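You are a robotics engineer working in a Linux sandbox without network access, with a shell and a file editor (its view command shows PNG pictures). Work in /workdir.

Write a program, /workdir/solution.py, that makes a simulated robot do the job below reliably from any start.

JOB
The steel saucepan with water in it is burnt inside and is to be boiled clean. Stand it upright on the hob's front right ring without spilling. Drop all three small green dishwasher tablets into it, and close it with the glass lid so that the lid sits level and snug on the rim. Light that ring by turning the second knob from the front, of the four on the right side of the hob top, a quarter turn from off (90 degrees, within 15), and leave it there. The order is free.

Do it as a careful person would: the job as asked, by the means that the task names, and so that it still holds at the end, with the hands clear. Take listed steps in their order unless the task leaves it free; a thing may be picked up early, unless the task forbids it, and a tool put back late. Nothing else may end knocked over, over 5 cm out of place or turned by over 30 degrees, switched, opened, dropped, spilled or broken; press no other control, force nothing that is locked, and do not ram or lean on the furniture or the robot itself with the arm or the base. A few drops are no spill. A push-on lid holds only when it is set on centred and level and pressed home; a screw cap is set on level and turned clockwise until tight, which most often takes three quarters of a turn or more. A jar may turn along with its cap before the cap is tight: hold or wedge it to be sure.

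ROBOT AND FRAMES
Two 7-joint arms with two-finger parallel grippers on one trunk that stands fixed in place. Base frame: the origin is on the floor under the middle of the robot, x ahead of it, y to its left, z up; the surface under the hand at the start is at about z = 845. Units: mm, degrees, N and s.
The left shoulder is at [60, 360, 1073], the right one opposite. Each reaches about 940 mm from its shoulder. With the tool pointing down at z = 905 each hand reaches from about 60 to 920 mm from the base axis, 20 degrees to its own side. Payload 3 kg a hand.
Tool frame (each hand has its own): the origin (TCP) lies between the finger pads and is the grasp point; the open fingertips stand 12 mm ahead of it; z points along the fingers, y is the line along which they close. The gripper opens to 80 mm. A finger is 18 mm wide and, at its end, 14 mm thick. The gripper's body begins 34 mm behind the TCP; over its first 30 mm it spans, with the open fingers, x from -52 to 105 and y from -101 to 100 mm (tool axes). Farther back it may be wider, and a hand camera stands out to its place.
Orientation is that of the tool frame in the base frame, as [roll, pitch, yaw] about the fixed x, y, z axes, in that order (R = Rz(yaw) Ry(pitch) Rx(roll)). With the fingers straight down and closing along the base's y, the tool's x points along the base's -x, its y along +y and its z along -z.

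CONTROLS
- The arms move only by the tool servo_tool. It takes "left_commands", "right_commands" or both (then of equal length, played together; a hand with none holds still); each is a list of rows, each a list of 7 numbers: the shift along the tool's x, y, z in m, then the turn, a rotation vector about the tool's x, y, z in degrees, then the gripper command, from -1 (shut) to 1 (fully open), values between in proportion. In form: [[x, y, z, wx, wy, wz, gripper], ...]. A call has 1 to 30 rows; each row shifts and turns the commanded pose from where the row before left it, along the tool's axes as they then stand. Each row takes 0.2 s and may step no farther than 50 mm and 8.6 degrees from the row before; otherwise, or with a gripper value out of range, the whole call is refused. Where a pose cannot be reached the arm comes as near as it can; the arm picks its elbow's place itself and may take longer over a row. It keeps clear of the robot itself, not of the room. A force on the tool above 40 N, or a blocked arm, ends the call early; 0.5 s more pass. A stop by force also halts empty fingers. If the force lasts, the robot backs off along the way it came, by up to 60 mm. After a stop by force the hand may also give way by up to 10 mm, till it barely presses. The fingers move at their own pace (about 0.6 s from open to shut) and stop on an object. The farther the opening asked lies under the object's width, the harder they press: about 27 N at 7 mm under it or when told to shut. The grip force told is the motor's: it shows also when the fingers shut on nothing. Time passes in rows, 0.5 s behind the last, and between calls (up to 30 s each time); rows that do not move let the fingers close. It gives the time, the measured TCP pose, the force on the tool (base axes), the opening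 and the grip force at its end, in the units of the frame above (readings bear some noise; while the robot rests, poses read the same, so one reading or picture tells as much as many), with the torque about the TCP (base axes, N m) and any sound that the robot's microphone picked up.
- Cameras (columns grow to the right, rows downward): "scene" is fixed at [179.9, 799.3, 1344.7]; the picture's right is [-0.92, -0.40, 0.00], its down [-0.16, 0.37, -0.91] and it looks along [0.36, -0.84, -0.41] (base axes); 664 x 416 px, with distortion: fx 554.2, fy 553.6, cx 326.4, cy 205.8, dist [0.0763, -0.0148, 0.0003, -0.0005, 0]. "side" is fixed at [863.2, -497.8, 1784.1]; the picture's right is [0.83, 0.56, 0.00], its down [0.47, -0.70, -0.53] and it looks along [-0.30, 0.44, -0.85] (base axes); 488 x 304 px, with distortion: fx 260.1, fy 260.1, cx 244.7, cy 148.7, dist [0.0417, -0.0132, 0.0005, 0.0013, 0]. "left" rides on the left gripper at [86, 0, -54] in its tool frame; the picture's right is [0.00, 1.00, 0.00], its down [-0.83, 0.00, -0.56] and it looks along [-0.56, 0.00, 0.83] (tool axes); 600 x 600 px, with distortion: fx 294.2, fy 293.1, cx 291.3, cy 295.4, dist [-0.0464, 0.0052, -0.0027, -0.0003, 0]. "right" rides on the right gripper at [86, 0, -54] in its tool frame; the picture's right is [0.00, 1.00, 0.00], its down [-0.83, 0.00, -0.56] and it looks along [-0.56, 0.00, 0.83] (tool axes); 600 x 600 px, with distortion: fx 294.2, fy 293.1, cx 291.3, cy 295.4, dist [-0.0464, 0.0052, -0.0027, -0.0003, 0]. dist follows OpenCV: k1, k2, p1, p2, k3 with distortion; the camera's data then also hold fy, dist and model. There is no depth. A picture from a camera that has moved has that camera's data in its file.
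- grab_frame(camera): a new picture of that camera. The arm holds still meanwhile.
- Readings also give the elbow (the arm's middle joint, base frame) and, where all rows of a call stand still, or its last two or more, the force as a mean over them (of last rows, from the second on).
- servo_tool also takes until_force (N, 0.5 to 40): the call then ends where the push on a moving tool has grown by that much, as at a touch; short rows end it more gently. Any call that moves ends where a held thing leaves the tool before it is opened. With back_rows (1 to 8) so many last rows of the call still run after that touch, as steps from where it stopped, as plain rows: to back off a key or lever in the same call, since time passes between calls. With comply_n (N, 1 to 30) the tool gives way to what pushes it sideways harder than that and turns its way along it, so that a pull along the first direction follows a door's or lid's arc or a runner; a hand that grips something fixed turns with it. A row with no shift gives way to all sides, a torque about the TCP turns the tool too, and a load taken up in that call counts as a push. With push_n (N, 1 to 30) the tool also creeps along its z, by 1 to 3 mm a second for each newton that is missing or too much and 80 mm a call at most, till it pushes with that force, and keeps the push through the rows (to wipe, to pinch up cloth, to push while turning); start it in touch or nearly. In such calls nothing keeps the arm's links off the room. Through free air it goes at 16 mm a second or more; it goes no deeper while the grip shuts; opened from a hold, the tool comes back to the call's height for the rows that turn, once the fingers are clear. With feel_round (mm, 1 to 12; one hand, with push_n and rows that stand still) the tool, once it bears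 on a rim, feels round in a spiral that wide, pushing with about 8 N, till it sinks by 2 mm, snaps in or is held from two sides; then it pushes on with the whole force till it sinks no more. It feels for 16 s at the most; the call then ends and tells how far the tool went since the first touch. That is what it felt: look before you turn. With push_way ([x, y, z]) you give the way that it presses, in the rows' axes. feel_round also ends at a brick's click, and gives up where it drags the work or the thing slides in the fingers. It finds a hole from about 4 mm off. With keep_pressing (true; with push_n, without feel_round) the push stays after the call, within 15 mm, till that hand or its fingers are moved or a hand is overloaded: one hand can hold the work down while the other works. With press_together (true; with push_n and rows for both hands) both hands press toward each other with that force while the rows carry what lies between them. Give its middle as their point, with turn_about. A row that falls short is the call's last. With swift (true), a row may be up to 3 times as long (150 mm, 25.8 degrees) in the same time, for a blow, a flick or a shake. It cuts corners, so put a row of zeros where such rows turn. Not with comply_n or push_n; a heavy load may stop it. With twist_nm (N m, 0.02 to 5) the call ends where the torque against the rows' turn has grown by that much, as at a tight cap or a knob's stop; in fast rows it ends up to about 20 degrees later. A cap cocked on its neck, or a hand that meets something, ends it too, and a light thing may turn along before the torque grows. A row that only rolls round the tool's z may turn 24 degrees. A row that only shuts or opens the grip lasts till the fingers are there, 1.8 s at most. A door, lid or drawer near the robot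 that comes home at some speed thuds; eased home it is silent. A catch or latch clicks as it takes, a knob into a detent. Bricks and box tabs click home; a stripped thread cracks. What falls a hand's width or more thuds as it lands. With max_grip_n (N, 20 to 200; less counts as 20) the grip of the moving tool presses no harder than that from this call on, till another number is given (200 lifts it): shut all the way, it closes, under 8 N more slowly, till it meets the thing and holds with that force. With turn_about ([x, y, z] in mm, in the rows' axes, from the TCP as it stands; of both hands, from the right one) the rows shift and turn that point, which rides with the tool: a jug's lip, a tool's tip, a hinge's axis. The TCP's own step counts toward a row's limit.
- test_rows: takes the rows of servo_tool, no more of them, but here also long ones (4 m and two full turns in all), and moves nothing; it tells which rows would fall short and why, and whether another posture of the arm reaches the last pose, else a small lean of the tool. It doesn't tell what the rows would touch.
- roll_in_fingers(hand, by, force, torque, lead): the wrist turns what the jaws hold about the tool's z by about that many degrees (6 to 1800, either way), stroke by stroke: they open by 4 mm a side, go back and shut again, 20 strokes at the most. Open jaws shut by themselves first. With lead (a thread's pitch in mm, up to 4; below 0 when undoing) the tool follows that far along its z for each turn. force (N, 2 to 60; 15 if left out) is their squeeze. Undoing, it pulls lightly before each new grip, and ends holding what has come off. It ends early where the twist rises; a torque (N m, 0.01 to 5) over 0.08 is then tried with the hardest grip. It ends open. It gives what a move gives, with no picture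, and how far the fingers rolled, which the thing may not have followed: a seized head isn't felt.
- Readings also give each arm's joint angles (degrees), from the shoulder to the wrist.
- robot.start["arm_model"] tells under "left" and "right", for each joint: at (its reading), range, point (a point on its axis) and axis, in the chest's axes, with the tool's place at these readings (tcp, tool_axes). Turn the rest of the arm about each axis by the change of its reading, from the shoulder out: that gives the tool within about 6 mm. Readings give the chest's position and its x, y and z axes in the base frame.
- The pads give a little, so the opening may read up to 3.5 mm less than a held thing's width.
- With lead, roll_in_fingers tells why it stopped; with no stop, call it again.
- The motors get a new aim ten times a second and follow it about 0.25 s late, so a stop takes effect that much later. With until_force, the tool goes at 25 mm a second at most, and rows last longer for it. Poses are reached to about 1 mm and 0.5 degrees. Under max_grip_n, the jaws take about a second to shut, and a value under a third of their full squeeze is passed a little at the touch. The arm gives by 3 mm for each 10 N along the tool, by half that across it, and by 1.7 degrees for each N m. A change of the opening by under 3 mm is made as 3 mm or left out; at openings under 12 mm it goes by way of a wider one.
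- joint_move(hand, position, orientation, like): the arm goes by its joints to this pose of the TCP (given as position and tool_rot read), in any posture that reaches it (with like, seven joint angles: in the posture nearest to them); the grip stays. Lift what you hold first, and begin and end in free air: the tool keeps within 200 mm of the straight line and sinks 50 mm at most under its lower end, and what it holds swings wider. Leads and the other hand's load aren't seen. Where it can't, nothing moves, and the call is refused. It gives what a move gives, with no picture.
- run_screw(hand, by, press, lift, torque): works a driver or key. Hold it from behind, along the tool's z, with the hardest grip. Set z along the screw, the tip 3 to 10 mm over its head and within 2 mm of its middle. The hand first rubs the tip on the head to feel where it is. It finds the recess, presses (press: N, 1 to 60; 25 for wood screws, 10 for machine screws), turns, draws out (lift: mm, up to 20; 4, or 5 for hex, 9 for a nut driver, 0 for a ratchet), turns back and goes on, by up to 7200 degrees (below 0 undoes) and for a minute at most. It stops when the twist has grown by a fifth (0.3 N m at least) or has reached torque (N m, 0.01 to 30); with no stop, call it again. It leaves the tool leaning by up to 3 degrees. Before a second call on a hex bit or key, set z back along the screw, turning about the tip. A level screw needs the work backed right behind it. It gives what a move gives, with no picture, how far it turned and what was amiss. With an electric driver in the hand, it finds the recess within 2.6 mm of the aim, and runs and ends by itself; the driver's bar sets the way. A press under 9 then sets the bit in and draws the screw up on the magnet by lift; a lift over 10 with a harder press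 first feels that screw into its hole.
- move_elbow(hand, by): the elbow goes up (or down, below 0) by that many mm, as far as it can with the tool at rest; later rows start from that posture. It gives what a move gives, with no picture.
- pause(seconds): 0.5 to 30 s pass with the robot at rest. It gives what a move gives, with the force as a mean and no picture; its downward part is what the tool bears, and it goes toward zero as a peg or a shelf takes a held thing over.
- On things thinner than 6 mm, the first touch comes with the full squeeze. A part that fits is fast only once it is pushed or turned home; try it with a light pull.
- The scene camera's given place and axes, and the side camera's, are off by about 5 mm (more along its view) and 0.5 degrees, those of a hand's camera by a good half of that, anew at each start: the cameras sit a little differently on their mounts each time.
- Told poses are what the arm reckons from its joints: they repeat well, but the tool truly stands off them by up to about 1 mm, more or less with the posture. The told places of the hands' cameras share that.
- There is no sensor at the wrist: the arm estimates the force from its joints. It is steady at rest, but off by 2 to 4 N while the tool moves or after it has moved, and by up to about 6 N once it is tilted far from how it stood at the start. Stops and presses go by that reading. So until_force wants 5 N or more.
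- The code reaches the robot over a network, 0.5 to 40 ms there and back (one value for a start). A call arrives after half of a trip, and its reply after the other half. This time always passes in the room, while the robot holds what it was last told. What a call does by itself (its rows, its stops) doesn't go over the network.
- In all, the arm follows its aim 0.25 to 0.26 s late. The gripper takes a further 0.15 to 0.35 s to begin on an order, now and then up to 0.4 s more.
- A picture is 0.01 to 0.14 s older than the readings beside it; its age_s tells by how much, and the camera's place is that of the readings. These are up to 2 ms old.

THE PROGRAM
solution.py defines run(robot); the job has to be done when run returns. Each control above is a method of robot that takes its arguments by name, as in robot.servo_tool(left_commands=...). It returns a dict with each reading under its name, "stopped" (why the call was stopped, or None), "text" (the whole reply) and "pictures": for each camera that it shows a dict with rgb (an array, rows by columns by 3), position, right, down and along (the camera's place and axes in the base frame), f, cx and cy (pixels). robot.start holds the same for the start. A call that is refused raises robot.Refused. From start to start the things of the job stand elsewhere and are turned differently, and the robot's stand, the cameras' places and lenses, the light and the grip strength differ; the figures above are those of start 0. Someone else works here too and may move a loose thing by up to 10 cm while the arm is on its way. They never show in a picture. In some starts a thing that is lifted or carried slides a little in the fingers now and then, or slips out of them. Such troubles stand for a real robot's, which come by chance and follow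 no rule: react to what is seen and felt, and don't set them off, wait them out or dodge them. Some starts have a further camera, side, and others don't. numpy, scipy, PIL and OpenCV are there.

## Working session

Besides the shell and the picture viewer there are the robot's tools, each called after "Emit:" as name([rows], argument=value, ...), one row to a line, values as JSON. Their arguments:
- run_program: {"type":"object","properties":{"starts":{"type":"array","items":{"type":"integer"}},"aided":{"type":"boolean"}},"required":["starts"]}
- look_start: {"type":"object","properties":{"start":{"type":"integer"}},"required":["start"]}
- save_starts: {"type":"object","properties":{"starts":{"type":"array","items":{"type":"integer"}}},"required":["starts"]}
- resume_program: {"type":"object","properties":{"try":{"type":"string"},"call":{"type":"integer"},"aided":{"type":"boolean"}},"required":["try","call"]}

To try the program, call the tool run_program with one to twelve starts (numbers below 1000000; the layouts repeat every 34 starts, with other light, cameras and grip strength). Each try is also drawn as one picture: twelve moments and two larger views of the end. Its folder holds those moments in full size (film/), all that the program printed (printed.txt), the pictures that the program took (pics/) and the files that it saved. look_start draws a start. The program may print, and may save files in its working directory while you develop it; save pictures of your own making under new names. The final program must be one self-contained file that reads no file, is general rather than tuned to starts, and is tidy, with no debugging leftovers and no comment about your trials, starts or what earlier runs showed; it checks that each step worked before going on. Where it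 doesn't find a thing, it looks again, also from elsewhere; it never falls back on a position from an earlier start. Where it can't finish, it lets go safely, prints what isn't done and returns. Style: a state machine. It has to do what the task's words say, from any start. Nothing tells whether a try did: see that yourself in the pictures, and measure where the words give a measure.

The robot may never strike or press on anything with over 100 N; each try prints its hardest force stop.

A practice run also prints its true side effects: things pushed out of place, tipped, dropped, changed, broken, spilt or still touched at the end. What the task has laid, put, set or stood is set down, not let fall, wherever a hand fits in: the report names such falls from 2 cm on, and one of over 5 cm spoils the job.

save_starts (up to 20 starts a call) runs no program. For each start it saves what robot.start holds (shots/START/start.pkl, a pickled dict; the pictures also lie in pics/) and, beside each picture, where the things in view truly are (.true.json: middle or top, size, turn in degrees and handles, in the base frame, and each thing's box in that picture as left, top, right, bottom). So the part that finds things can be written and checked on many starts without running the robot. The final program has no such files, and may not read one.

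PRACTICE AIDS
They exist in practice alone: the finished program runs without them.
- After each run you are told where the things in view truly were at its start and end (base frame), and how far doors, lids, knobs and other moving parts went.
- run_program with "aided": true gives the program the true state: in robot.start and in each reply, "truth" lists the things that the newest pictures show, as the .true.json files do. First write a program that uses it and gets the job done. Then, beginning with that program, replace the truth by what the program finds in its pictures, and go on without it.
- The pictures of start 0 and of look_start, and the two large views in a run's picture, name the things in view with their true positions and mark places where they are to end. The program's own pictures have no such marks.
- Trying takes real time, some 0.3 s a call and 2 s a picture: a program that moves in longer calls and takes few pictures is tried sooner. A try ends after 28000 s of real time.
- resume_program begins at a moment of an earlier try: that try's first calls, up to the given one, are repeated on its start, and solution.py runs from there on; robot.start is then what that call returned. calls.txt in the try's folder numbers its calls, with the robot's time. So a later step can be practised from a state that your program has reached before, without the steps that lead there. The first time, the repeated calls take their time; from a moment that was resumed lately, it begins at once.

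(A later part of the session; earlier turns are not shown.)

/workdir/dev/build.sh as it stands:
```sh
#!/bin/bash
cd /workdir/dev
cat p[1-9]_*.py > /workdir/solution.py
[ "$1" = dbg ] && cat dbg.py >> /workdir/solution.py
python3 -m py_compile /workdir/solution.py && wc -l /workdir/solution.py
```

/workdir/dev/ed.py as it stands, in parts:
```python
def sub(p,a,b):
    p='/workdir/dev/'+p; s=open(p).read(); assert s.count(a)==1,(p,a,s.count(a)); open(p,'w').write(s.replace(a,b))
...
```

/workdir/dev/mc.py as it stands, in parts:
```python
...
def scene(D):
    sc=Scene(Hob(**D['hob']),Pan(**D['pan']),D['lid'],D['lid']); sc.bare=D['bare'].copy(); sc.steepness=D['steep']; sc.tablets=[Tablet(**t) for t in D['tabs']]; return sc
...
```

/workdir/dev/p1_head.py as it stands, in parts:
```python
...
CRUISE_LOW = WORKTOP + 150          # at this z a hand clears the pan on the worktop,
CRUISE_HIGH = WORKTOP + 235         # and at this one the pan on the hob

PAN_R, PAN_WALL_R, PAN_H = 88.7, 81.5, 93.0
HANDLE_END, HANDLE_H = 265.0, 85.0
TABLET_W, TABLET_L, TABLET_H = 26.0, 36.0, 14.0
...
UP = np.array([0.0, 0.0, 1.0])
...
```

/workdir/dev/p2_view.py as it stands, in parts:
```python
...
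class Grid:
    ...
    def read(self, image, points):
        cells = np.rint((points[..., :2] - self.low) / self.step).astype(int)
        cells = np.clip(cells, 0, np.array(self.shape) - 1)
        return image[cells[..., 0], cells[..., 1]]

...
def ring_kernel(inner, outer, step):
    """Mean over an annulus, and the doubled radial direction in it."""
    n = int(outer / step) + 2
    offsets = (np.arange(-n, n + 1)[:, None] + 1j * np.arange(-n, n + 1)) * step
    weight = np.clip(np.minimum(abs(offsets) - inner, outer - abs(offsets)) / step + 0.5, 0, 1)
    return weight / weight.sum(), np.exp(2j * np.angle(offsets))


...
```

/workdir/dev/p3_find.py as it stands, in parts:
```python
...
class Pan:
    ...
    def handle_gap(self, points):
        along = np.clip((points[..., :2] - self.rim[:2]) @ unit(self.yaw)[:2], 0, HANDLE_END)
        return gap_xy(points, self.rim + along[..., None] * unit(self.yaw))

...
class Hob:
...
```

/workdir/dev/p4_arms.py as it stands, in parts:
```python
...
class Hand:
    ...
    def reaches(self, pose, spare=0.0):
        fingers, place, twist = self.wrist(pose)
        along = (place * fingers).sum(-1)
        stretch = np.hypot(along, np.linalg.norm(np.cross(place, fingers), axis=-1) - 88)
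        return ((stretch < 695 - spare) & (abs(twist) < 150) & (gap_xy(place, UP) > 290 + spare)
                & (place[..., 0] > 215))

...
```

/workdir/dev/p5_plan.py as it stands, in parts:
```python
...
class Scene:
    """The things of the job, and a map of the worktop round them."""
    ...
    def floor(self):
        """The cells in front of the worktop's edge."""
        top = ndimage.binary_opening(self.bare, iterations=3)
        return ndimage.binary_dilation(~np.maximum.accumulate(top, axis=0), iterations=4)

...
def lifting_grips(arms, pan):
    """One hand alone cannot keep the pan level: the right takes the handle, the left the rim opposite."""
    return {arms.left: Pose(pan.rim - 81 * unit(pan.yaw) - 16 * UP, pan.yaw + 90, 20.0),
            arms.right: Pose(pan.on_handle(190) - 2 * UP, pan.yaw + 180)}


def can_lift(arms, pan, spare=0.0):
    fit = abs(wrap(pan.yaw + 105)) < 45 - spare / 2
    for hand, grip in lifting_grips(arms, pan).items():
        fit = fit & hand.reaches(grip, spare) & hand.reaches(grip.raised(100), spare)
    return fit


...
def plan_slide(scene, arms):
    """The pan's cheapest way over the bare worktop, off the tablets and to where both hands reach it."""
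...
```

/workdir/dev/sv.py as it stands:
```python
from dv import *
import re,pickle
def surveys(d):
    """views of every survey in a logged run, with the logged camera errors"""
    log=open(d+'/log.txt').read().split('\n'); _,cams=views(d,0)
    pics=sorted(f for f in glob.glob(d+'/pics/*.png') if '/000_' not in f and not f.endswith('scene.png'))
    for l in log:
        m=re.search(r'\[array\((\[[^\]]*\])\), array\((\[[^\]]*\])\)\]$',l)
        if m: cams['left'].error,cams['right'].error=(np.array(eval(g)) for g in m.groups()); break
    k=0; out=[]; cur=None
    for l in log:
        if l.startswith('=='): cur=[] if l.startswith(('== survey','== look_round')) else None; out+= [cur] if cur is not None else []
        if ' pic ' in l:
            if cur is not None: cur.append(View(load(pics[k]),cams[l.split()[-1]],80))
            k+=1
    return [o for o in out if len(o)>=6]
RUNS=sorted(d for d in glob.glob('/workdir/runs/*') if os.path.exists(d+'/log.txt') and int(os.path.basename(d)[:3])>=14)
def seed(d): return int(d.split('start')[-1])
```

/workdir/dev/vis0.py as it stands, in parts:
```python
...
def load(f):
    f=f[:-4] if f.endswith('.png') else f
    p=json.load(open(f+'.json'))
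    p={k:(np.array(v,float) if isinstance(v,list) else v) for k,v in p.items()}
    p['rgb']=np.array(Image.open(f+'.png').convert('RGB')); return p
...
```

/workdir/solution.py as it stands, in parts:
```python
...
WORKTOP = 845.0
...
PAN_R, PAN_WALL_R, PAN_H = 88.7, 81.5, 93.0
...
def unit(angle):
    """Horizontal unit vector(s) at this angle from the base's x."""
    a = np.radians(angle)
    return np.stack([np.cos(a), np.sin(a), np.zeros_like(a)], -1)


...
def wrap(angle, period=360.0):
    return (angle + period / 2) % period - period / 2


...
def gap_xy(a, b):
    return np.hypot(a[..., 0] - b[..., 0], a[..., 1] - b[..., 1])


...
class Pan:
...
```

View /workdir/runs/027_start768792/film.png

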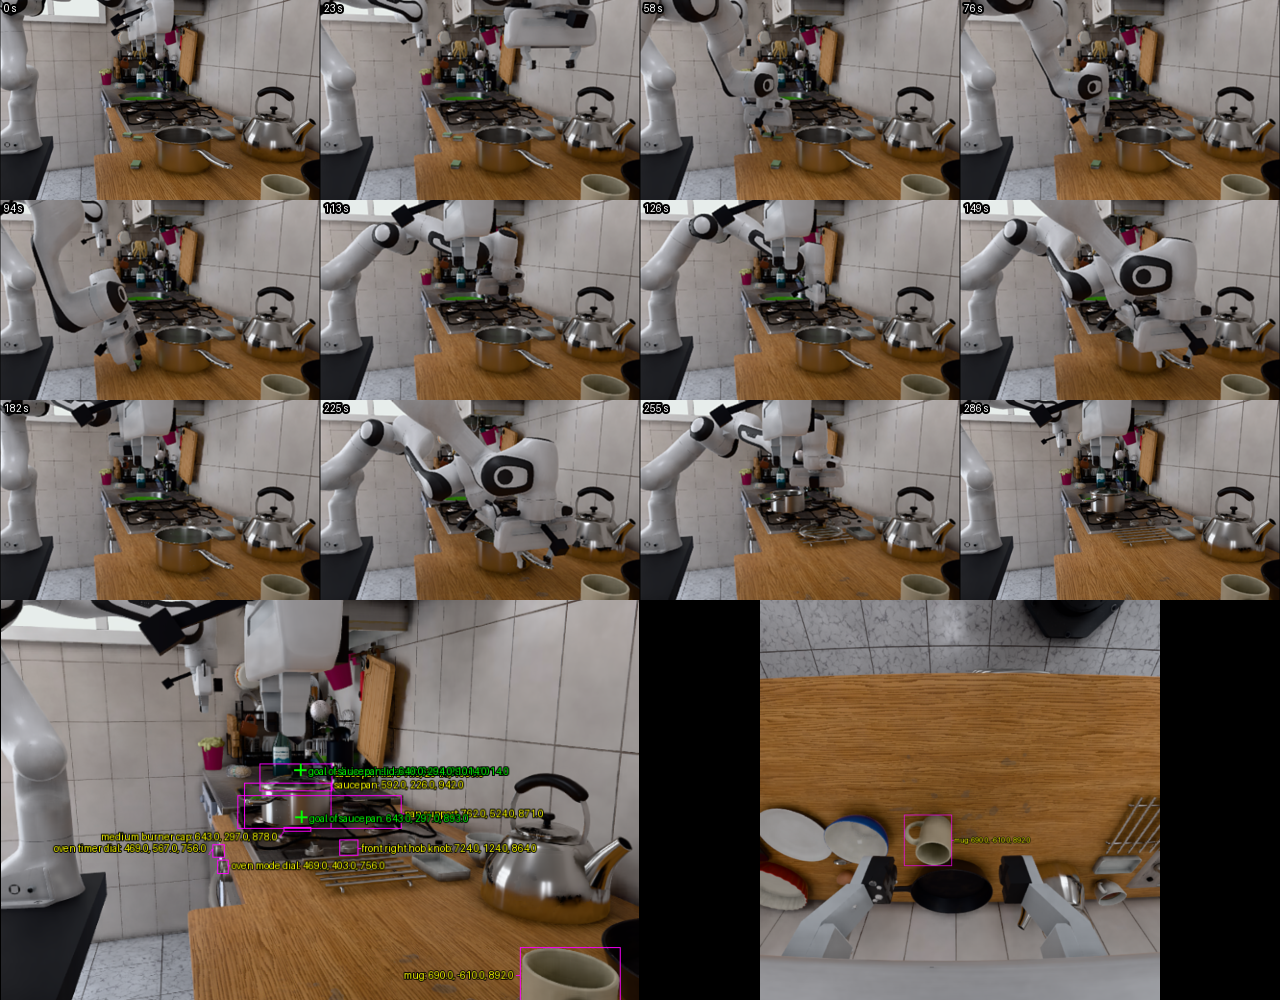

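```bash
cd /workdir/runs; grep -l "held thing left" */log.txt */printed.txt 2>/dev/null | sort | awk -F/ '{print $1}' | uniq | while read d; do echo "== $d"; grep -h "left the tool" $d/printed.txt | cut -c1-150; done; echo; grep -n -B12 -A14 "left the tool" 025_start9001/log.txt | cut -c1-250 | head -80
```

```text
== 015_start7
carry_pan: stopped in row 8 (right hand): the held thing left the tool; the commanded pose is now the measured one
== 016_start7
stopped in row 8 (right hand): the held thing left the tool; the commanded pose is now the measured one
== 017_start7
   l 162.5 [603.1, -117.8, 1022.4] [-0.2, -0.4, -8.0] [0.63, 0.16, 0.07] 15.4 20.8 stopped in row 3 (right hand): the held thing left the tool;
   r 162.5 [599.9, -388.2, 1026.9] [-2.7, 0.1, 1.5] [-0.02, -0.12, 0.03] 0.0 14.8 stopped in row 3 (right hand): the held thing left the tool;
== 020_start0
drop_tablet: the held thing left the tool
== 020_start1
drop_tablet: the held thing left the tool
== 020_start10
place_lid: the held thing left the tool
== 020_start11
place_lid: the held thing left the tool
== 020_start2
drop_tablet: the held thing left the tool
== 020_start3
carry_pan: the held thing left the tool
== 020_start4
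carry_pan: the held thing left the tool
== 020_start5
carry_pan: the held thing left the tool
== 020_start6
carry_pan: the held thing left the tool
== 020_start7
carry_pan: the held thing left the tool
== 020_start8
place_lid: the held thing left the tool
== 020_start9
fetch_lid: stopped in row 2 (left hand): the held thing left the tool; the commanded pose is now the measured one
place_lid: the held thing left the tool
== 022_start1
drop_tablet: the held thing left the tool
== 022_start10
place_lid: the held thing left the tool
== 022_start11
place_lid: the held thing left the tool
== 022_start12
drop_tablet: the held thing left the tool
== 022_start13
place_lid: the held thing left the tool
== 022_start3
carry_pan: the held thing left the tool
carry_pan: stopped in row 4 (right hand): the held thing left the tool; the commanded pose is now the measured one
== 022_start4
carry_pan: the held thing left the tool
== 022_start5
drop_tablet: the held thing left the tool
== 022_start9
drop_tablet: the held thing left the tool
== 025_start8123
carry_pan: stopped in row 7 (right hand): the held thing left the tool; the commanded pose is now the measured one
carry_pan: stopped in row 4 (right hand): the held thing left the tool; the commanded pose is now the measured one
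carry_pan: stopped in row 4 (right hand): the held thing left the tool; the commanded pose is now the measured one
== 025_start9001
carry_pan: stopped in row 7 (left hand): the held thing left the tool; the commanded pose is now the measured one
== 026_start875494
carry_pan: stopped in row 20 (right hand): the held thing left the tool; the commanded pose is now the measured one
carry_pan: stopped in row 4 (right hand): the held thing left the tool; the commanded pose is now the measured one
== 027_start241740
carry_pan: stopped in row 1 (right hand): the held thing left the tool; the commanded pose is now the measured one
== 027_start37619
fetch_lid: stopped in row 3 (left hand): the held thing left the tool; the commanded pose is now the measured one
== 027_start614352
carry_pan: stopped in row 8 (left hand): the held thing left the tool; the commanded pose is now the measured one
== 027_start768792
carry_pan: stopped in row 8 (left hand): the held thing left the tool; the commanded pose is now the measured one

155-  102 r n8 t213.6 [547.5, -348.8, 1153.6] [-179.8, -10.0, -89.4] F [-0.3, 0.0, 0.1] gap 79.9 q [0, -13, 5, 121, -9, 73, -83] 
156-  103 pic right
157-     find_rim [ 549.8 -300.7  938. ] [88.94, 0.72]
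158-     Pan(rim=array([ 549.8, -300.7,  938. ]), yaw=np.float64(-90.5))
159-  104 r n6 t216.5 [549.0, -490.0, 973.6] [-179.7, -0.2, -90.6] F [0.5, -0.8, -1.2] gap 55.8 q [-7, 0, -8, 134, 0, 45, -104] 
160-  105 r n5 t218.8 [548.4, -491.4, 927.9] [-179.7, -0.1, -90.6] F [0.5, -0.6, -0.3] gap 55.8 q [-7, 5, -8, 136, 1, 39, -105] 
161-  106 l n19 t223.3 [550.6, -220.5, 968.9] [-179.9, 19.9, 179.6] F [1.7, -1.9, -0.7] gap 39.6 q [32, 41, 28, 81, -42, 55, 74] 
162-  107 l n5 t225.7 [551.2, -219.1, 922.4] [-179.9, 19.9, 179.5] F [0.0, -0.2, -0.9] gap 39.6 q [32, 45, 27, 82, -45, 51, 77] 
163-  108 l n1 t226.8 [550.7, -219.3, 921.9] [-179.5, 20.2, 179.1] F [-2.4, 0.5, -1.5] gap 5.4 q [32, 44, 27, 83, -45, 50, 77] 
164-  109 r n1 t228.4 [548.5, -491.0, 928.3] [-179.6, -0.2, -90.6] F [-0.3, -0.4, -0.7] gap 23.8 q [-7, 5, -8, 136, 1, 39, -105] 
165-  110 l n5 t230.0 [550.9, -219.4, 941.5] [-179.5, 20.2, 179.1] F [-1.5, 2.7, -9.0] gap 5.4 q [32, 43, 28, 83, -44, 52, 76] 
166-  110 r n5 t230.0 [548.4, -490.9, 947.4] [-179.7, 0.0, -90.6] F [1.8, -2.7, -5.6] gap 23.8 q [-7, 3, -8, 135, 1, 42, -105] 
167:  111 l n30 t231.8 [551.2, -215.9, 1022.4] [180.0, 20.2, 179.5] F [1.2, -0.2, 0.0] gap 0.0 q [31, 37, 29, 80, -39, 60, 71] stopped in row 7 (left hand): the held thing left the tool; the commanded pose is now the measured one
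168:  111 r n30 t231.8 [547.0, -486.4, 1028.4] [-179.7, -0.2, -90.6] F [0.4, 0.3, -4.9] gap 23.8 q [-7, -5, -8, 131, -1, 53, -103] stopped in row 7 (left hand): the held thing left the tool; the commanded pose is now the measured one
169-  112 l n10 t234.4 [550.5, -220.2, 1007.0] [180.0, 20.2, 179.5] F [-0.8, -1.4, -0.8] gap 0.0 q [32, 38, 28, 80, -39, 58, 72] 
170-  112 r n10 t234.4 [548.5, -490.8, 953.4] [-179.7, -0.1, -90.5] F [0.6, -2.3, -2.2] gap 23.8 q [-7, 2, -8, 135, 0, 42, -105] 
171-  113 l n9 t236.8 [550.5, -219.2, 977.4] [179.9, 20.2, 179.5] F [1.4, -1.4, -1.4] gap 0.0 q [33, 40, 26, 82, -40, 55, 73] stopped in row 9 (right hand): the force on the tool changed by as much as was asked; the commanded pose now lies on the row
172-  113 r n9 t236.8 [548.5, -491.4, 928.7] [-179.8, 0.0, -90.5] F [-2.1, -1.1, 1.7] gap 23.8 q [-7, 5, -8, 136, 1, 39, -105] stopped in row 9 (right hand): the force on the tool changed by as much as was asked; the commanded pose now lies on the ro
173:   TROUBLE stopped in row 7 (left hand): the held thing left the tool; the commanded pose is now the measured one
174-== recover 236.8
175-== free_hands 236.8
176-  114 l n1 t238.1 [550.6, -219.3, 977.3] [179.9, 20.2, 179.5] F [1.4, -1.3, -1.5] gap 29.9 q [33, 40, 26, 81, -40, 55, 73] 
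177-  115 r n1 t239.2 [548.2, -490.5, 927.8] [-179.8, 0.0, -90.5] F [-0.4, -1.0, 0.0] gap 53.6 q [-7, 5, -8, 136, 1, 39, -105] 
178-  116 l n3 t240.5 [551.0, -218.7, 1079.9] [180.0, 20.2, 179.5] F [-0.5, 0.0, -0.8] gap 29.9 q [33, 35, 28, 74, -36, 66, 68] 
179-  117 r n4 t241.8 [547.6, -490.6, 1080.7] [-179.9, 0.1, -90.5] F [0.8, -0.4, 0.3] gap 53.6 q [-7, -8, -8, 126, -1, 62, -104] 
180-  118 l n19 t246.9 [440.7, 548.8, 1173.4] [179.9, -0.1, 179.9] F [1.8, 1.3, -0.4] gap 29.9 q [-8, -25, -15, 128, -7, 76, -21] 
181-  119 r n12 t249.8 [440.0, -549.9, 1172.7] [-179.8, 0.3, 179.9] F [0.8, -0.1, -1.0] gap 53.6 q [-21, -25, -4, 129, -2, 75, -25] 
182-== survey 249.8
183-== look_round 249.8
184-  120 l n8 t252.7 [584.0, 247.4, 1162.8] [179.9, -9.8, 179.9] F [3.3, 0.9, -1.0] gap 79.9 q [6, 2, 6, 101, 2, 87, 11] 
185-  121 pic left
186-  122 l n7 t254.9 [591.8, 19.2, 1094.3] [179.9, -20.0, -134.8] F [1.5, -0.6, 0.6] gap 79.9 q [17, 18, 12, 92, 16, 77, 69] 
187-  123 pic left
```

```bash
cd /workdir/dev; cat mkscenes.py mc.py | head -90; sed -n 1,200p p2_view.py | grep -n "class Grid" -A48; cat ed.py
```

```text
from sv import *
out={}
for d in RUNS:
    if seed(d)%34 in out or not d.split('/')[-1].startswith(('019','015','014','020')): continue
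    V=surveys(d)[0]; T=truth(seed(d))
    hob=find_hob(V); lid=at_height(T['lid'],WORKTOP+LID_REST); pan=Pan(at_height(T['pan'],938),T['yaw'])
    sc=Scene(hob,pan,lid,lid)
    for v in V: sc.add_view(v)
    sc.add_tablets(V,hob.ring+450*unit(hob.yaw-95),480,True)
    out[seed(d)%34]=dict(hob=vars(hob),pan=vars(pan),lid=lid,bare=sc.bare,steep=sc.steepness,tabs=[vars(t) for t in sc.tablets])
pickle.dump(out,open('scenes.pkl','wb')); print(sorted(out))
from sv import *
import sys
class FH(Hand):
    def __init__(s,side): s.side=side; s.sign=1 if side=='left' else -1; s.shoulder=np.array([60,360*s.sign,1073.])
class A: pass
arms=A(); arms.left,arms.right=arms.hands=hands=[FH('left'),FH('right')]
def scene(D):
    sc=Scene(Hob(**D['hob']),Pan(**D['pan']),D['lid'],D['lid']); sc.bare=D['bare'].copy(); sc.steepness=D['steep']; sc.tablets=[Tablet(**t) for t in D['tabs']]; return sc
rng=np.random.default_rng(0); res=Counter()
for s,D in pickle.load(open('scenes.pkl','rb')).items():
    out=[]
    for k in range(10):
        sc=scene(D); orig=list(sc.tablets); pan=sc.pan
        t=orig[k%len(orig)]
        free=ndimage.distance_transform_edt((sc.heights(skip=t)==0)&~sc.floor(),sampling=2.5)
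        for _ in range(100):
            p=t.top+rng.uniform(50,100)*unit(rng.uniform(0,360))
            if sc.grid.read(free,p)>24 and gap_xy(p,pan.rim)>PAN_R+24: break
        n=Tablet(p,rng.uniform(0,180),True); sc.tablets=[n]
        why='ok'
        for slide in range(4):
            if plan_tablet_grasp(sc,hands,n,2): break
            try: way=plan_slide(sc,arms)
            except Trouble: why='noway'; break
            st=longest_stroke(arms.right,way)
            if len(st)<2: why='nohelp'; break
            sc.bare|=(gap_xy(sc.grid.xy,sc.pan.rim)<PAN_R+30)|(sc.pan.handle_gap(sc.grid.xy)<30)&~sc.floor()
            sc.pan=way[len(st)-1]; why=f'slide{slide+1}'
        res[why]+=1
        if why!='ok': out.append((why,p[:2].round().tolist(),round(gap_xy(p,sc.pan.rim)),round(sc.pan.handle_gap(p)),sc.pan.rim[:2].round().tolist(),round(wrap(sc.pan.yaw))) if why[0]=='n' else why)
    print(s,out,flush=True)
print(res)
66:class Grid:
67-    """A level raster over a part of the base frame; rows run along x."""
68-
69-    def __init__(self, low, high, step):
70-        self.low, self.step = np.array(low[:2], float), step
71-        axes = [np.arange(low[k], high[k], step) for k in (0, 1)]
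72-        self.xy = np.stack(np.meshgrid(*axes, indexing="ij"), -1)
73-        self.shape = self.xy.shape[:2]
74-
75-    @classmethod
76-    def around(cls, point, reach, step):
77-        return cls(np.asarray(point[:2]) - reach, np.asarray(point[:2]) + reach, step)
78-
79-    def points(self, z):
80-        return np.dstack([self.xy, np.full(self.shape, z)])
81-
82-    def read(self, image, points):
83-        cells = np.rint((points[..., :2] - self.low) / self.step).astype(int)
84-        cells = np.clip(cells, 0, np.array(self.shape) - 1)
85-        return image[cells[..., 0], cells[..., 1]]
86-
87-    def best(self, score, z):
88-        cell = np.unravel_index(np.argmax(score), self.shape)
89-        return at_height(self.xy[cell], z), score[cell]
90-
91-    def peaks(self, score, z, count):
92-        cells = np.argwhere((score == ndimage.maximum_filter(score, 3)) & (score > 0))
93-        return [at_height(self.xy[tuple(cell)], z) for cell in cells[np.argsort(-score[tuple(cells.T)])[:count]]]
94-
95-
96-def woodiness(rgb):
97-    """1 on the orange worktop, 0 on grey, green and black things."""
98-    red, green, blue = np.moveaxis(np.log(rgb + 4), -1, 0)
99-    return np.clip((red - blue - 0.3) / 0.35, 0, 1) * np.clip((red - green - 0.05) / 0.12, 0, 1)
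100-
101-
102-def greenness(rgb):
103-    red, green, blue = np.moveaxis(np.log(rgb), -1, 0)
104-    return np.minimum(green - red + 0.04, (green - blue) * 0.6)
105-
106-
107-def edge_directions(rgb, seen):
108-    """Edges as complex numbers: twice their normal's angle, 1 long where they are distinct."""
109-    tone = cv2.GaussianBlur(np.log(rgb + 10), (0, 0), 0.8)
110-    gx, gy = np.gradient(tone, axis=(0, 1))
111-    field = ((gx + 1j * gy) ** 2).sum(-1) / ((gx ** 2 + gy ** 2).sum(-1) + 0.012)
112-    return field * ndimage.binary_erosion(seen, iterations=2)
113-
114-
def sub(p,a,b):
    p='/workdir/dev/'+p; s=open(p).read(); assert s.count(a)==1,(p,a,s.count(a)); open(p,'w').write(s.replace(a,b))
def cut(p,a,b,new):
    p='/workdir/dev/'+p; s=open(p).read(); i=s.index(a); j=s.index(b,i); open(p,'w').write(s[:i]+new+s[j:])
```

```bash
cd /workdir/runs; for d in 025_*; do echo -n "$d "; grep -A400 "== carry_pan" $d/log.txt | grep -m1 "Pan(rim" | tr -d '\n'; grep -m1 "find_lid" $d/log.txt | tr -d '\n'; grep -m1 -o "ring=array([^)]*)" $d/log.txt; done; for d in 020_start{3,4,5,6,7} 022_start{3,4}; do echo $d; grep FAULT $d/log.txt | cut -c1-250; done
```

```text
025_start1003      Pan(rim=array([ 631.9, -214.3,  938. ]), yaw=np.float64(-131.0))     find_lid [695.1  25.4 877. ]ring=array([638.7, 343.7, 893. ])
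025_start121      Pan(rim=array([ 608., -237.,  938.]), yaw=np.float64(-136.5))     find_lid [699.1  27.9 877. ]ring=array([638.7, 342.2, 893. ])
025_start12345      Pan(rim=array([ 551. , -250.2,  938. ]), yaw=np.float64(-90.5))     find_lid [598.9 -21.4 877. ]ring=array([543.5, 295. , 893. ])
025_start2017      Pan(rim=array([ 599.9, -298.2,  938. ]), yaw=np.float64(-90.5))     find_lid [650.5 -70.  877. ]ring=array([591.5, 248.5, 893. ])
025_start3055      Pan(rim=array([ 599.1, -249.5,  938. ]), yaw=np.float64(-90.5))     find_lid [649.5 -17.5 877. ]ring=array([589.2, 295. , 893. ])
025_start4096      Pan(rim=array([ 591.1, -289.6,  938. ]), yaw=np.float64(-123.5))     find_lid [702.  -69.5 877. ]ring=array([640.2, 247. , 893. ])
025_start5150      Pan(rim=array([ 562.2, -305.9,  938. ]), yaw=np.float64(-124.0))     find_lid [700.5 -70.5 877. ]ring=array([639.5, 244.8, 893. ])
025_start6022      Pan(rim=array([ 611.4, -286.4,  938. ]), yaw=np.float64(-92.5))     find_lid [700.5 -68.5 877. ]ring=array([640.2, 245.5, 893. ])
025_start7777      Pan(rim=array([ 551.3, -297.6,  938. ]), yaw=np.float64(-90.5))     find_lid [602.9 -70.4 877. ]ring=array([548. , 249.2, 893. ])
025_start8123      Pan(rim=array([ 426.6, -281. ,  938. ]), yaw=np.float64(-97.5))     find_lid [651.5 -21.  877. ]ring=array([588.5, 293.5, 893. ])
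025_start9001      Pan(rim=array([ 551.5, -297.9,  938. ]), yaw=np.float64(-90.5))     find_lid [600.9 -68.4 877. ]ring=array([547.3, 250. , 893. ])
025_start97      Pan(rim=array([ 602.1, -249.2,  938. ]), yaw=np.float64(-90.5))     find_lid [652.4 -19.4 877. ]ring=array([592.3, 295. , 893. ])
020_start3
FAULT planned ('carry_pan', 1, 'right', 2, 0.2)
FAULT now [('saucepan', [570.0, -321.0, 953.0], 15), ('dishwasher tablet', [522.0, -233.0, 936.0], 15), ('dishwasher tablet', [578.0, -227.0, 940.0], 15), ('dishwasher tablet', [557.0, -258.0, 931.0], 15), ('saucepan lid', [600.0, -21.0, 894.0], 0)]
020_start4
FAULT planned ('carry_pan', 1, 'right', 2, 0.7)
FAULT now [('saucepan', [636.0, -120.0, 952.0], 19), ('dishwasher tablet', [640.0, -87.0, 921.0], 19), ('dishwasher tablet', [685.0, -36.0, 944.0], 19), ('dishwasher tablet', [604.0, -18.0, 926.0], 19), ('saucepan lid', [701.0, -71.0, 894.0], 0)]
020_start5
FAULT planned ('carry_pan', 1, 'right', 3, 0.4)
FAULT now [('saucepan', [574.0, 200.0, 932.0], 22), ('dishwasher tablet', [591.0, 232.0, 907.0], 22), ('dishwasher tablet', [621.0, 293.0, 934.0], 158), ('dishwasher tablet', [552.0, 273.0, 914.0], 22), ('saucepan lid', [650.0, 29.0, 894.0], 0)]
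020_start6
FAULT planned ('carry_pan', 1, 'left', 2, 0.2)
FAULT now [('saucepan', [515.0, -444.0, 952.0], 22), ('dishwasher tablet', [488.0, -345.0, 870.0], 22), ('dishwasher tablet', [517.0, -329.0, 865.0], 22), ('dishwasher tablet', [483.0, -318.0, 865.0], 68), ('saucepan lid', [700.0, -71.0, 894.0], 0)]
020_start7
FAULT planned ('carry_pan', 1, 'left', 3, 0.4)
FAULT now [('saucepan', [547.0, 157.0, 969.0], 15), ('dishwasher tablet', [596.0, 204.0, 915.0], 15), ('dishwasher tablet', [607.0, 275.0, 905.0], 15), ('dishwasher tablet', [632.0, 240.0, 902.0], 15), ('saucepan lid', [650.0, 29.0, 894.0], 0)]
022_start3
FAULT planned ('carry_pan', 1, 'right', 2, 0.2)
FAULT now [('saucepan', [556.0, -331.0, 893.0], 6), ('dishwasher tablet', [523.0, -234.0, 865.0], 6), ('dishwasher tablet', [583.0, -229.0, 867.0], 6), ('dishwasher tablet', [552.0, -269.0, 862.0], 6), ('saucepan lid', [600.0, -21.0, 894.0], 0)]
022_start4
FAULT planned ('carry_pan', 1, 'right', 2, 0.7)
FAULT now [('saucepan', [635.0, -119.0, 952.0], 19), ('dishwasher tablet', [603.0, -60.0, 923.0], 102), ('dishwasher tablet', [660.0, -55.0, 933.0], 19), ('dishwasher tablet', [612.0, -22.0, 927.0], 19), ('saucepan lid', [701.0, -71.0, 894.0], 0)]
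```

```bash
cd /workdir/dev; mkdir -p bak1; cp p[1-6]_*.py bak1/; cp ../solution.py bak1/solution_v1.py
cat >> p5_plan.py <<'EOF'
def plan_carry(scene, arms, goal):
    """The pan's lowest way to its goal, bowed round the lid's knob: a hand that loses it lets it fall little."""
    pan, heights = scene.pan, np.minimum(scene.heights(), 80)
    share = np.linspace(0, 1, int(gap_xy(pan.rim, goal.rim) / 14) + 2)
    yaws = pan.yaw + share * wrap(goal.yaw - pan.yaw)
    under = cv2.dilate(heights.astype(np.float32), scene.grid.disc(PAN_WALL_R + 18))
    to_edge = ndimage.distance_transform_edt(~scene.floor(), sampling=scene.grid.step)
    ways = []
    for bow in range(-160, 161, 10):
        rims = pan.rim + np.outer(share, goal.rim - pan.rim) + np.outer(np.sin(np.pi * share), bow * unit(scene.hob.yaw))
        feet = np.maximum(WORKTOP + scene.grid.read(under, rims), rims[:, 2] - PAN_H)
        rims[:, 2] = (feet - 8 * abs(np.subtract.outer(*2 * [np.arange(len(share))]))).max(1) + PAN_H + CARRY_CLEAR
        ways.append((rims[:, 2].max() + abs(bow) / 20, rims))
    rims = min(ways, key=lambda way: way[0])[1]
    return [Pan(rim, yaw) for rim, yaw in zip(rims, yaws)]


EOF
cat sv.py | head -20
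cat > pc.py <<'EOF'
from sv import *
import matplotlib
EOF
python3 -c "import matplotlib" 2>&1 | tail -1; grep -n "def ring_mean" -A12 p2_view.py
```

```text
from dv import *
import re,pickle
def surveys(d):
    """views of every survey in a logged run, with the logged camera errors"""
    log=open(d+'/log.txt').read().split('\n'); _,cams=views(d,0)
    pics=sorted(f for f in glob.glob(d+'/pics/*.png') if '/000_' not in f and not f.endswith('scene.png'))
    for l in log:
        m=re.search(r'\[array\((\[[^\]]*\])\), array\((\[[^\]]*\])\)\]$',l)
        if m: cams['left'].error,cams['right'].error=(np.array(eval(g)) for g in m.groups()); break
    k=0; out=[]; cur=None
    for l in log:
        if l.startswith('=='): cur=[] if l.startswith(('== survey','== look_round')) else None; out+= [cur] if cur is not None else []
        if ' pic ' in l:
            if cur is not None: cur.append(View(load(pics[k]),cams[l.split()[-1]],80))
            k+=1
    return [o for o in out if len(o)>=6]
RUNS=sorted(d for d in glob.glob('/workdir/runs/*') if os.path.exists(d+'/log.txt') and int(os.path.basename(d)[:3])>=14)
def seed(d): return int(d.split('start')[-1])
ModuleNotFoundError: No module named 'matplotlib'
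123:def ring_mean(image, grid, inner, outer):
124-    return fftconvolve(image, ring_kernel(inner, outer, grid.step)[0], "same")
125-
126-
127-def circle_score(view, grid, z, radius):
128-    """For each cell: the share of a circle round it that runs along edges."""
129-    weight, radial = ring_kernel(radius - grid.step, radius + grid.step, grid.step)
130-    return fftconvolve(edge_directions(*view.sample(grid.points(z))), weight * radial.conj(), "same").real
131-
132-
133-def disc_score(view, grid, z, radius):
134-    """For each cell: how well a black disc on a lighter ground fits there."""
135-    rgb, seen = view.sample(grid.points(z))
```

```bash
cd /workdir/dev; cp bak1/p5_plan.py p5_plan.py
cat >> p5_plan.py <<'EOF'
def plan_carry(scene, goal):
    """The pan's lowest way to its goal, bowed round the lid's knob: if a hand loses it, it falls but little."""
    pan, grid = scene.pan, scene.grid
    share = np.linspace(0, 1, int(gap_xy(pan.rim, goal.rim) / 14) + 2)
    ramp = 7 * abs(np.subtract(*np.indices((len(share), len(share)))))
    foot = ring_kernel(0, PAN_WALL_R + 18, grid.step)[0] > 0
    under = cv2.dilate(np.minimum(scene.heights(), 80), foot.astype(np.uint8))
    under[ndimage.distance_transform_edt(~scene.floor(), sampling=grid.step) < 55] = 80
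    ways = []
    for bow in range(-160, 161, 10):
        aside = bow * np.sin(np.pi * share)
        rims = pan.rim + np.outer(share, goal.rim - pan.rim) + np.outer(aside, unit(scene.hob.yaw))
        rims[:, 2] = WORKTOP + (grid.read(under, rims) - ramp).max(1) + CARRY_CLEAR + PAN_H
        ways.append((rims[:, 2].max() + abs(bow) / 15, rims))
    rims = min(ways, key=lambda way: way[0])[1]
    return [Pan(rim, pan.yaw + part * wrap(goal.yaw - pan.yaw)) for rim, part in zip(rims, share)]


EOF
python3 - <<'EOF'
from ed import *
sub('p1_head.py',"PAN_R, PAN_WALL_R, PAN_H = 88.7, 81.5, 93.0\n","CARRY_CLEAR = 18.0                  # from the carried pan down to whatever it passes\n\nPAN_R, PAN_WALL_R, PAN_H = 88.7, 81.5, 93.0\n")
sub('p1_head.py',"on the hob\n\nCARRY_CLEAR","on the hob\nCARRY_CLEAR")
EOF
sed -n 112,124p p2_view.py; head -12 dv.py; ./build.sh
cat > pc.py <<'EOF'
from sv import *
import time
from PIL import Image
class FH(Hand):
    def __init__(s,side): s.side=side; s.sign=1 if side=='left' else -1; s.shoulder=np.array([60,360*s.sign,1073.])
class A: pass
arms=A(); arms.left,arms.right=arms.hands=hands=[FH('left'),FH('right')]
def scene(D):
    sc=Scene(Hob(**D['hob']),Pan(**D['pan']),D['lid'],D['lid']); sc.bare=D['bare'].copy(); sc.steepness=D['steep']; sc.tablets=[]; return sc
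ims=[]
for s,D in pickle.load(open('scenes.pkl','rb')).items():
    sc=scene(D)
    if not can_lift(arms,sc.pan):
        p=plan_slide(sc,arms)[-1]
        sc.bare|=(gap_xy(sc.grid.xy,sc.pan.rim)<PAN_R+30)|(sc.pan.handle_gap(sc.grid.xy)<30)&~sc.floor(); sc.pan=p
    goal=Pan(sc.hob.ring+PAN_H*UP,sc.hob.yaw-125)
    t=time.time(); way=plan_carry(sc,goal); t=time.time()-t
    ok=all(h.reaches(g) for p in way for h,g in lifting_grips(arms,p).items())
    R=np.array([p.rim for p in way])
    print(s,len(way),'t%.2f'%t,ok,'lidgap',gap_xy(R,sc.lid).min().round(),'maxstep',np.linalg.norm(np.diff(R,axis=0),axis=1).max().round(1),(R[::3,2]-938).round().astype(int).tolist())
    im=np.dstack([np.clip(sc.heights()*2.5,0,255)]*3).astype(np.uint8); im[sc.floor()]=(0,0,120); im=np.ascontiguousarray(im)
    for p in way[::3]+way[-1:]:
        c=((p.rim[:2]-sc.grid.low)/2.5).astype(int); cv2.circle(im,(int(c[1]),int(c[0])),33,(255,0,0),1); cv2.circle(im,(int(c[1]),int(c[0])),2,(255,255,0),-1)
    ims.append(im[30:310,160:560][::-1,::-1])
ims=ims[:12]
Image.fromarray(np.vstack([np.hstack(ims[i:i+3]) for i in range(0,len(ims),3)])).save('/tmp/pc.png')
EOF
python3 pc.py
```

```text
    return field * ndimage.binary_erosion(seen, iterations=2)


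def ring_kernel(inner, outer, step):
    """Mean over an annulus, and the doubled radial direction in it."""
    n = int(outer / step) + 2
    offsets = (np.arange(-n, n + 1)[:, None] + 1j * np.arange(-n, n + 1)) * step
    weight = np.clip(np.minimum(abs(offsets) - inner, outer - abs(offsets)) / step + 0.5, 0, 1)
    return weight / weight.sum(), np.exp(2j * np.angle(offsets))


def ring_mean(image, grid, inner, outer):
    return fftconvolve(image, ring_kernel(inner, outer, grid.step)[0], "same")
import json,glob,os,time
from PIL import Image
exec(compile(''.join(open(f).read() for f in sorted(glob.glob('/workdir/dev/p[1-9]_*.py'))),'sol','exec'))
from mont import mont
from vis0 import load
np.set_printoptions(precision=1,suppress=True,linewidth=200)
def truth(s):
    d={}
    for f in glob.glob(f'/workdir/shots/{s%34}/pics/*.true.json'):
        for t in json.load(open(f))['things']: d[(t['name'],tuple(t.get('centre',t.get('top'))))]=t
    T=list(d.values()); g=lambda n:[t for t in T if t['name']==n]
    p=g('saucepan')[0]
1350 /workdir/solution.py
1 39 t0.66 True lidgap 150.0 maxstep 16.7 [26, 44, 56, 61, 64, 63, 61, 56, 66, 66, 66, 66, 66]
21 41 t0.64 True lidgap 146.0 maxstep 17.4 [18, 39, 55, 61, 65, 66, 63, 59, 59, 66, 66, 66, 66, 66]
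5 39 t0.63 True lidgap 152.0 maxstep 16.9 [29, 50, 57, 62, 64, 62, 60, 55, 66, 66, 66, 66, 66]
9 45 t0.60 True lidgap 150.0 maxstep 15.6 [18, 18, 18, 26, 40, 52, 60, 63, 64, 61, 66, 66, 66, 66, 66]
10 46 t0.64 True lidgap 144.0 maxstep 15.3 [18, 18, 18, 26, 40, 52, 59, 64, 67, 65, 66, 66, 66, 66, 66, 66]
11 41 t0.65 True lidgap 148.0 maxstep 17.2 [18, 38, 54, 61, 65, 65, 63, 59, 59, 66, 66, 66, 66, 66]
13 42 t0.61 True lidgap 150.0 maxstep 15.7 [18, 19, 40, 44, 56, 61, 64, 64, 60, 66, 66, 66, 66, 66]
15 44 t0.63 True lidgap 148.0 maxstep 15.8 [18, 18, 19, 40, 50, 58, 62, 65, 64, 59, 66, 66, 66, 66, 66]
4 40 t0.60 True lidgap 147.0 maxstep 16.0 [19, 40, 53, 60, 64, 65, 64, 60, 66, 66, 66, 66, 66, 66]
6 44 t0.60 True lidgap 145.0 maxstep 15.3 [18, 18, 19, 40, 45, 57, 63, 66, 65, 60, 66, 66, 66, 66, 66]
7 40 t0.61 True lidgap 147.0 maxstep 17.8 [22, 43, 56, 62, 65, 65, 63, 59, 66, 66, 66, 66, 66, 66]
8 39 t0.62 True lidgap 150.0 maxstep 16.9 [30, 51, 58, 63, 64, 63, 60, 55, 66, 66, 66, 66, 66]
2 44 t0.52 True lidgap 153.0 maxstep 15.6 [18, 18, 18, 26, 40, 54, 60, 63, 62, 59, 66, 66, 66, 66, 66]
3 41 t0.58 True lidgap 145.0 maxstep 17.3 [22, 43, 56, 61, 65, 66, 64, 60, 59, 66, 66, 66, 66, 66]
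12 43 t0.43 True lidgap 144.0 maxstep 15.5 [18, 18, 33, 44, 57, 63, 66, 66, 63, 66, 66, 66, 66, 66, 66]
14 46 t0.41 True lidgap 154.0 maxstep 15.7 [18, 18, 18, 18, 33, 43, 55, 61, 63, 62, 66, 66, 66, 66, 66, 66]
16 40 t0.42 True lidgap 150.0 maxstep 15.7 [19, 40, 50, 57, 62, 64, 63, 60, 66, 66, 66, 66, 66, 66]
17 42 t0.41 True lidgap 144.0 maxstep 16.5 [18, 26, 44, 56, 62, 66, 66, 64, 59, 66, 66, 66, 66, 66]
18 41 t0.40 True lidgap 145.0 maxstep 16.4 [18, 36, 53, 60, 64, 66, 65, 61, 59, 66, 66, 66, 66, 66]
20 41 t0.42 True lidgap 147.0 maxstep 17.3 [18, 38, 55, 61, 65, 65, 63, 59, 59, 66, 66, 66, 66, 66]
22 40 t0.43 True lidgap 148.0 maxstep 17.7 [18, 39, 56, 61, 65, 65, 62, 58, 66, 66, 66, 66, 66, 66]
23 41 t0.41 True lidgap 149.0 maxstep 17.0 [18, 33, 50, 57, 62, 65, 64, 61, 59, 66, 66, 66, 66, 66]
0 40 t0.43 True lidgap 151.0 maxstep 16.2 [18, 33, 50, 58, 62, 64, 62, 60, 66, 66, 66, 66, 66, 66]
```

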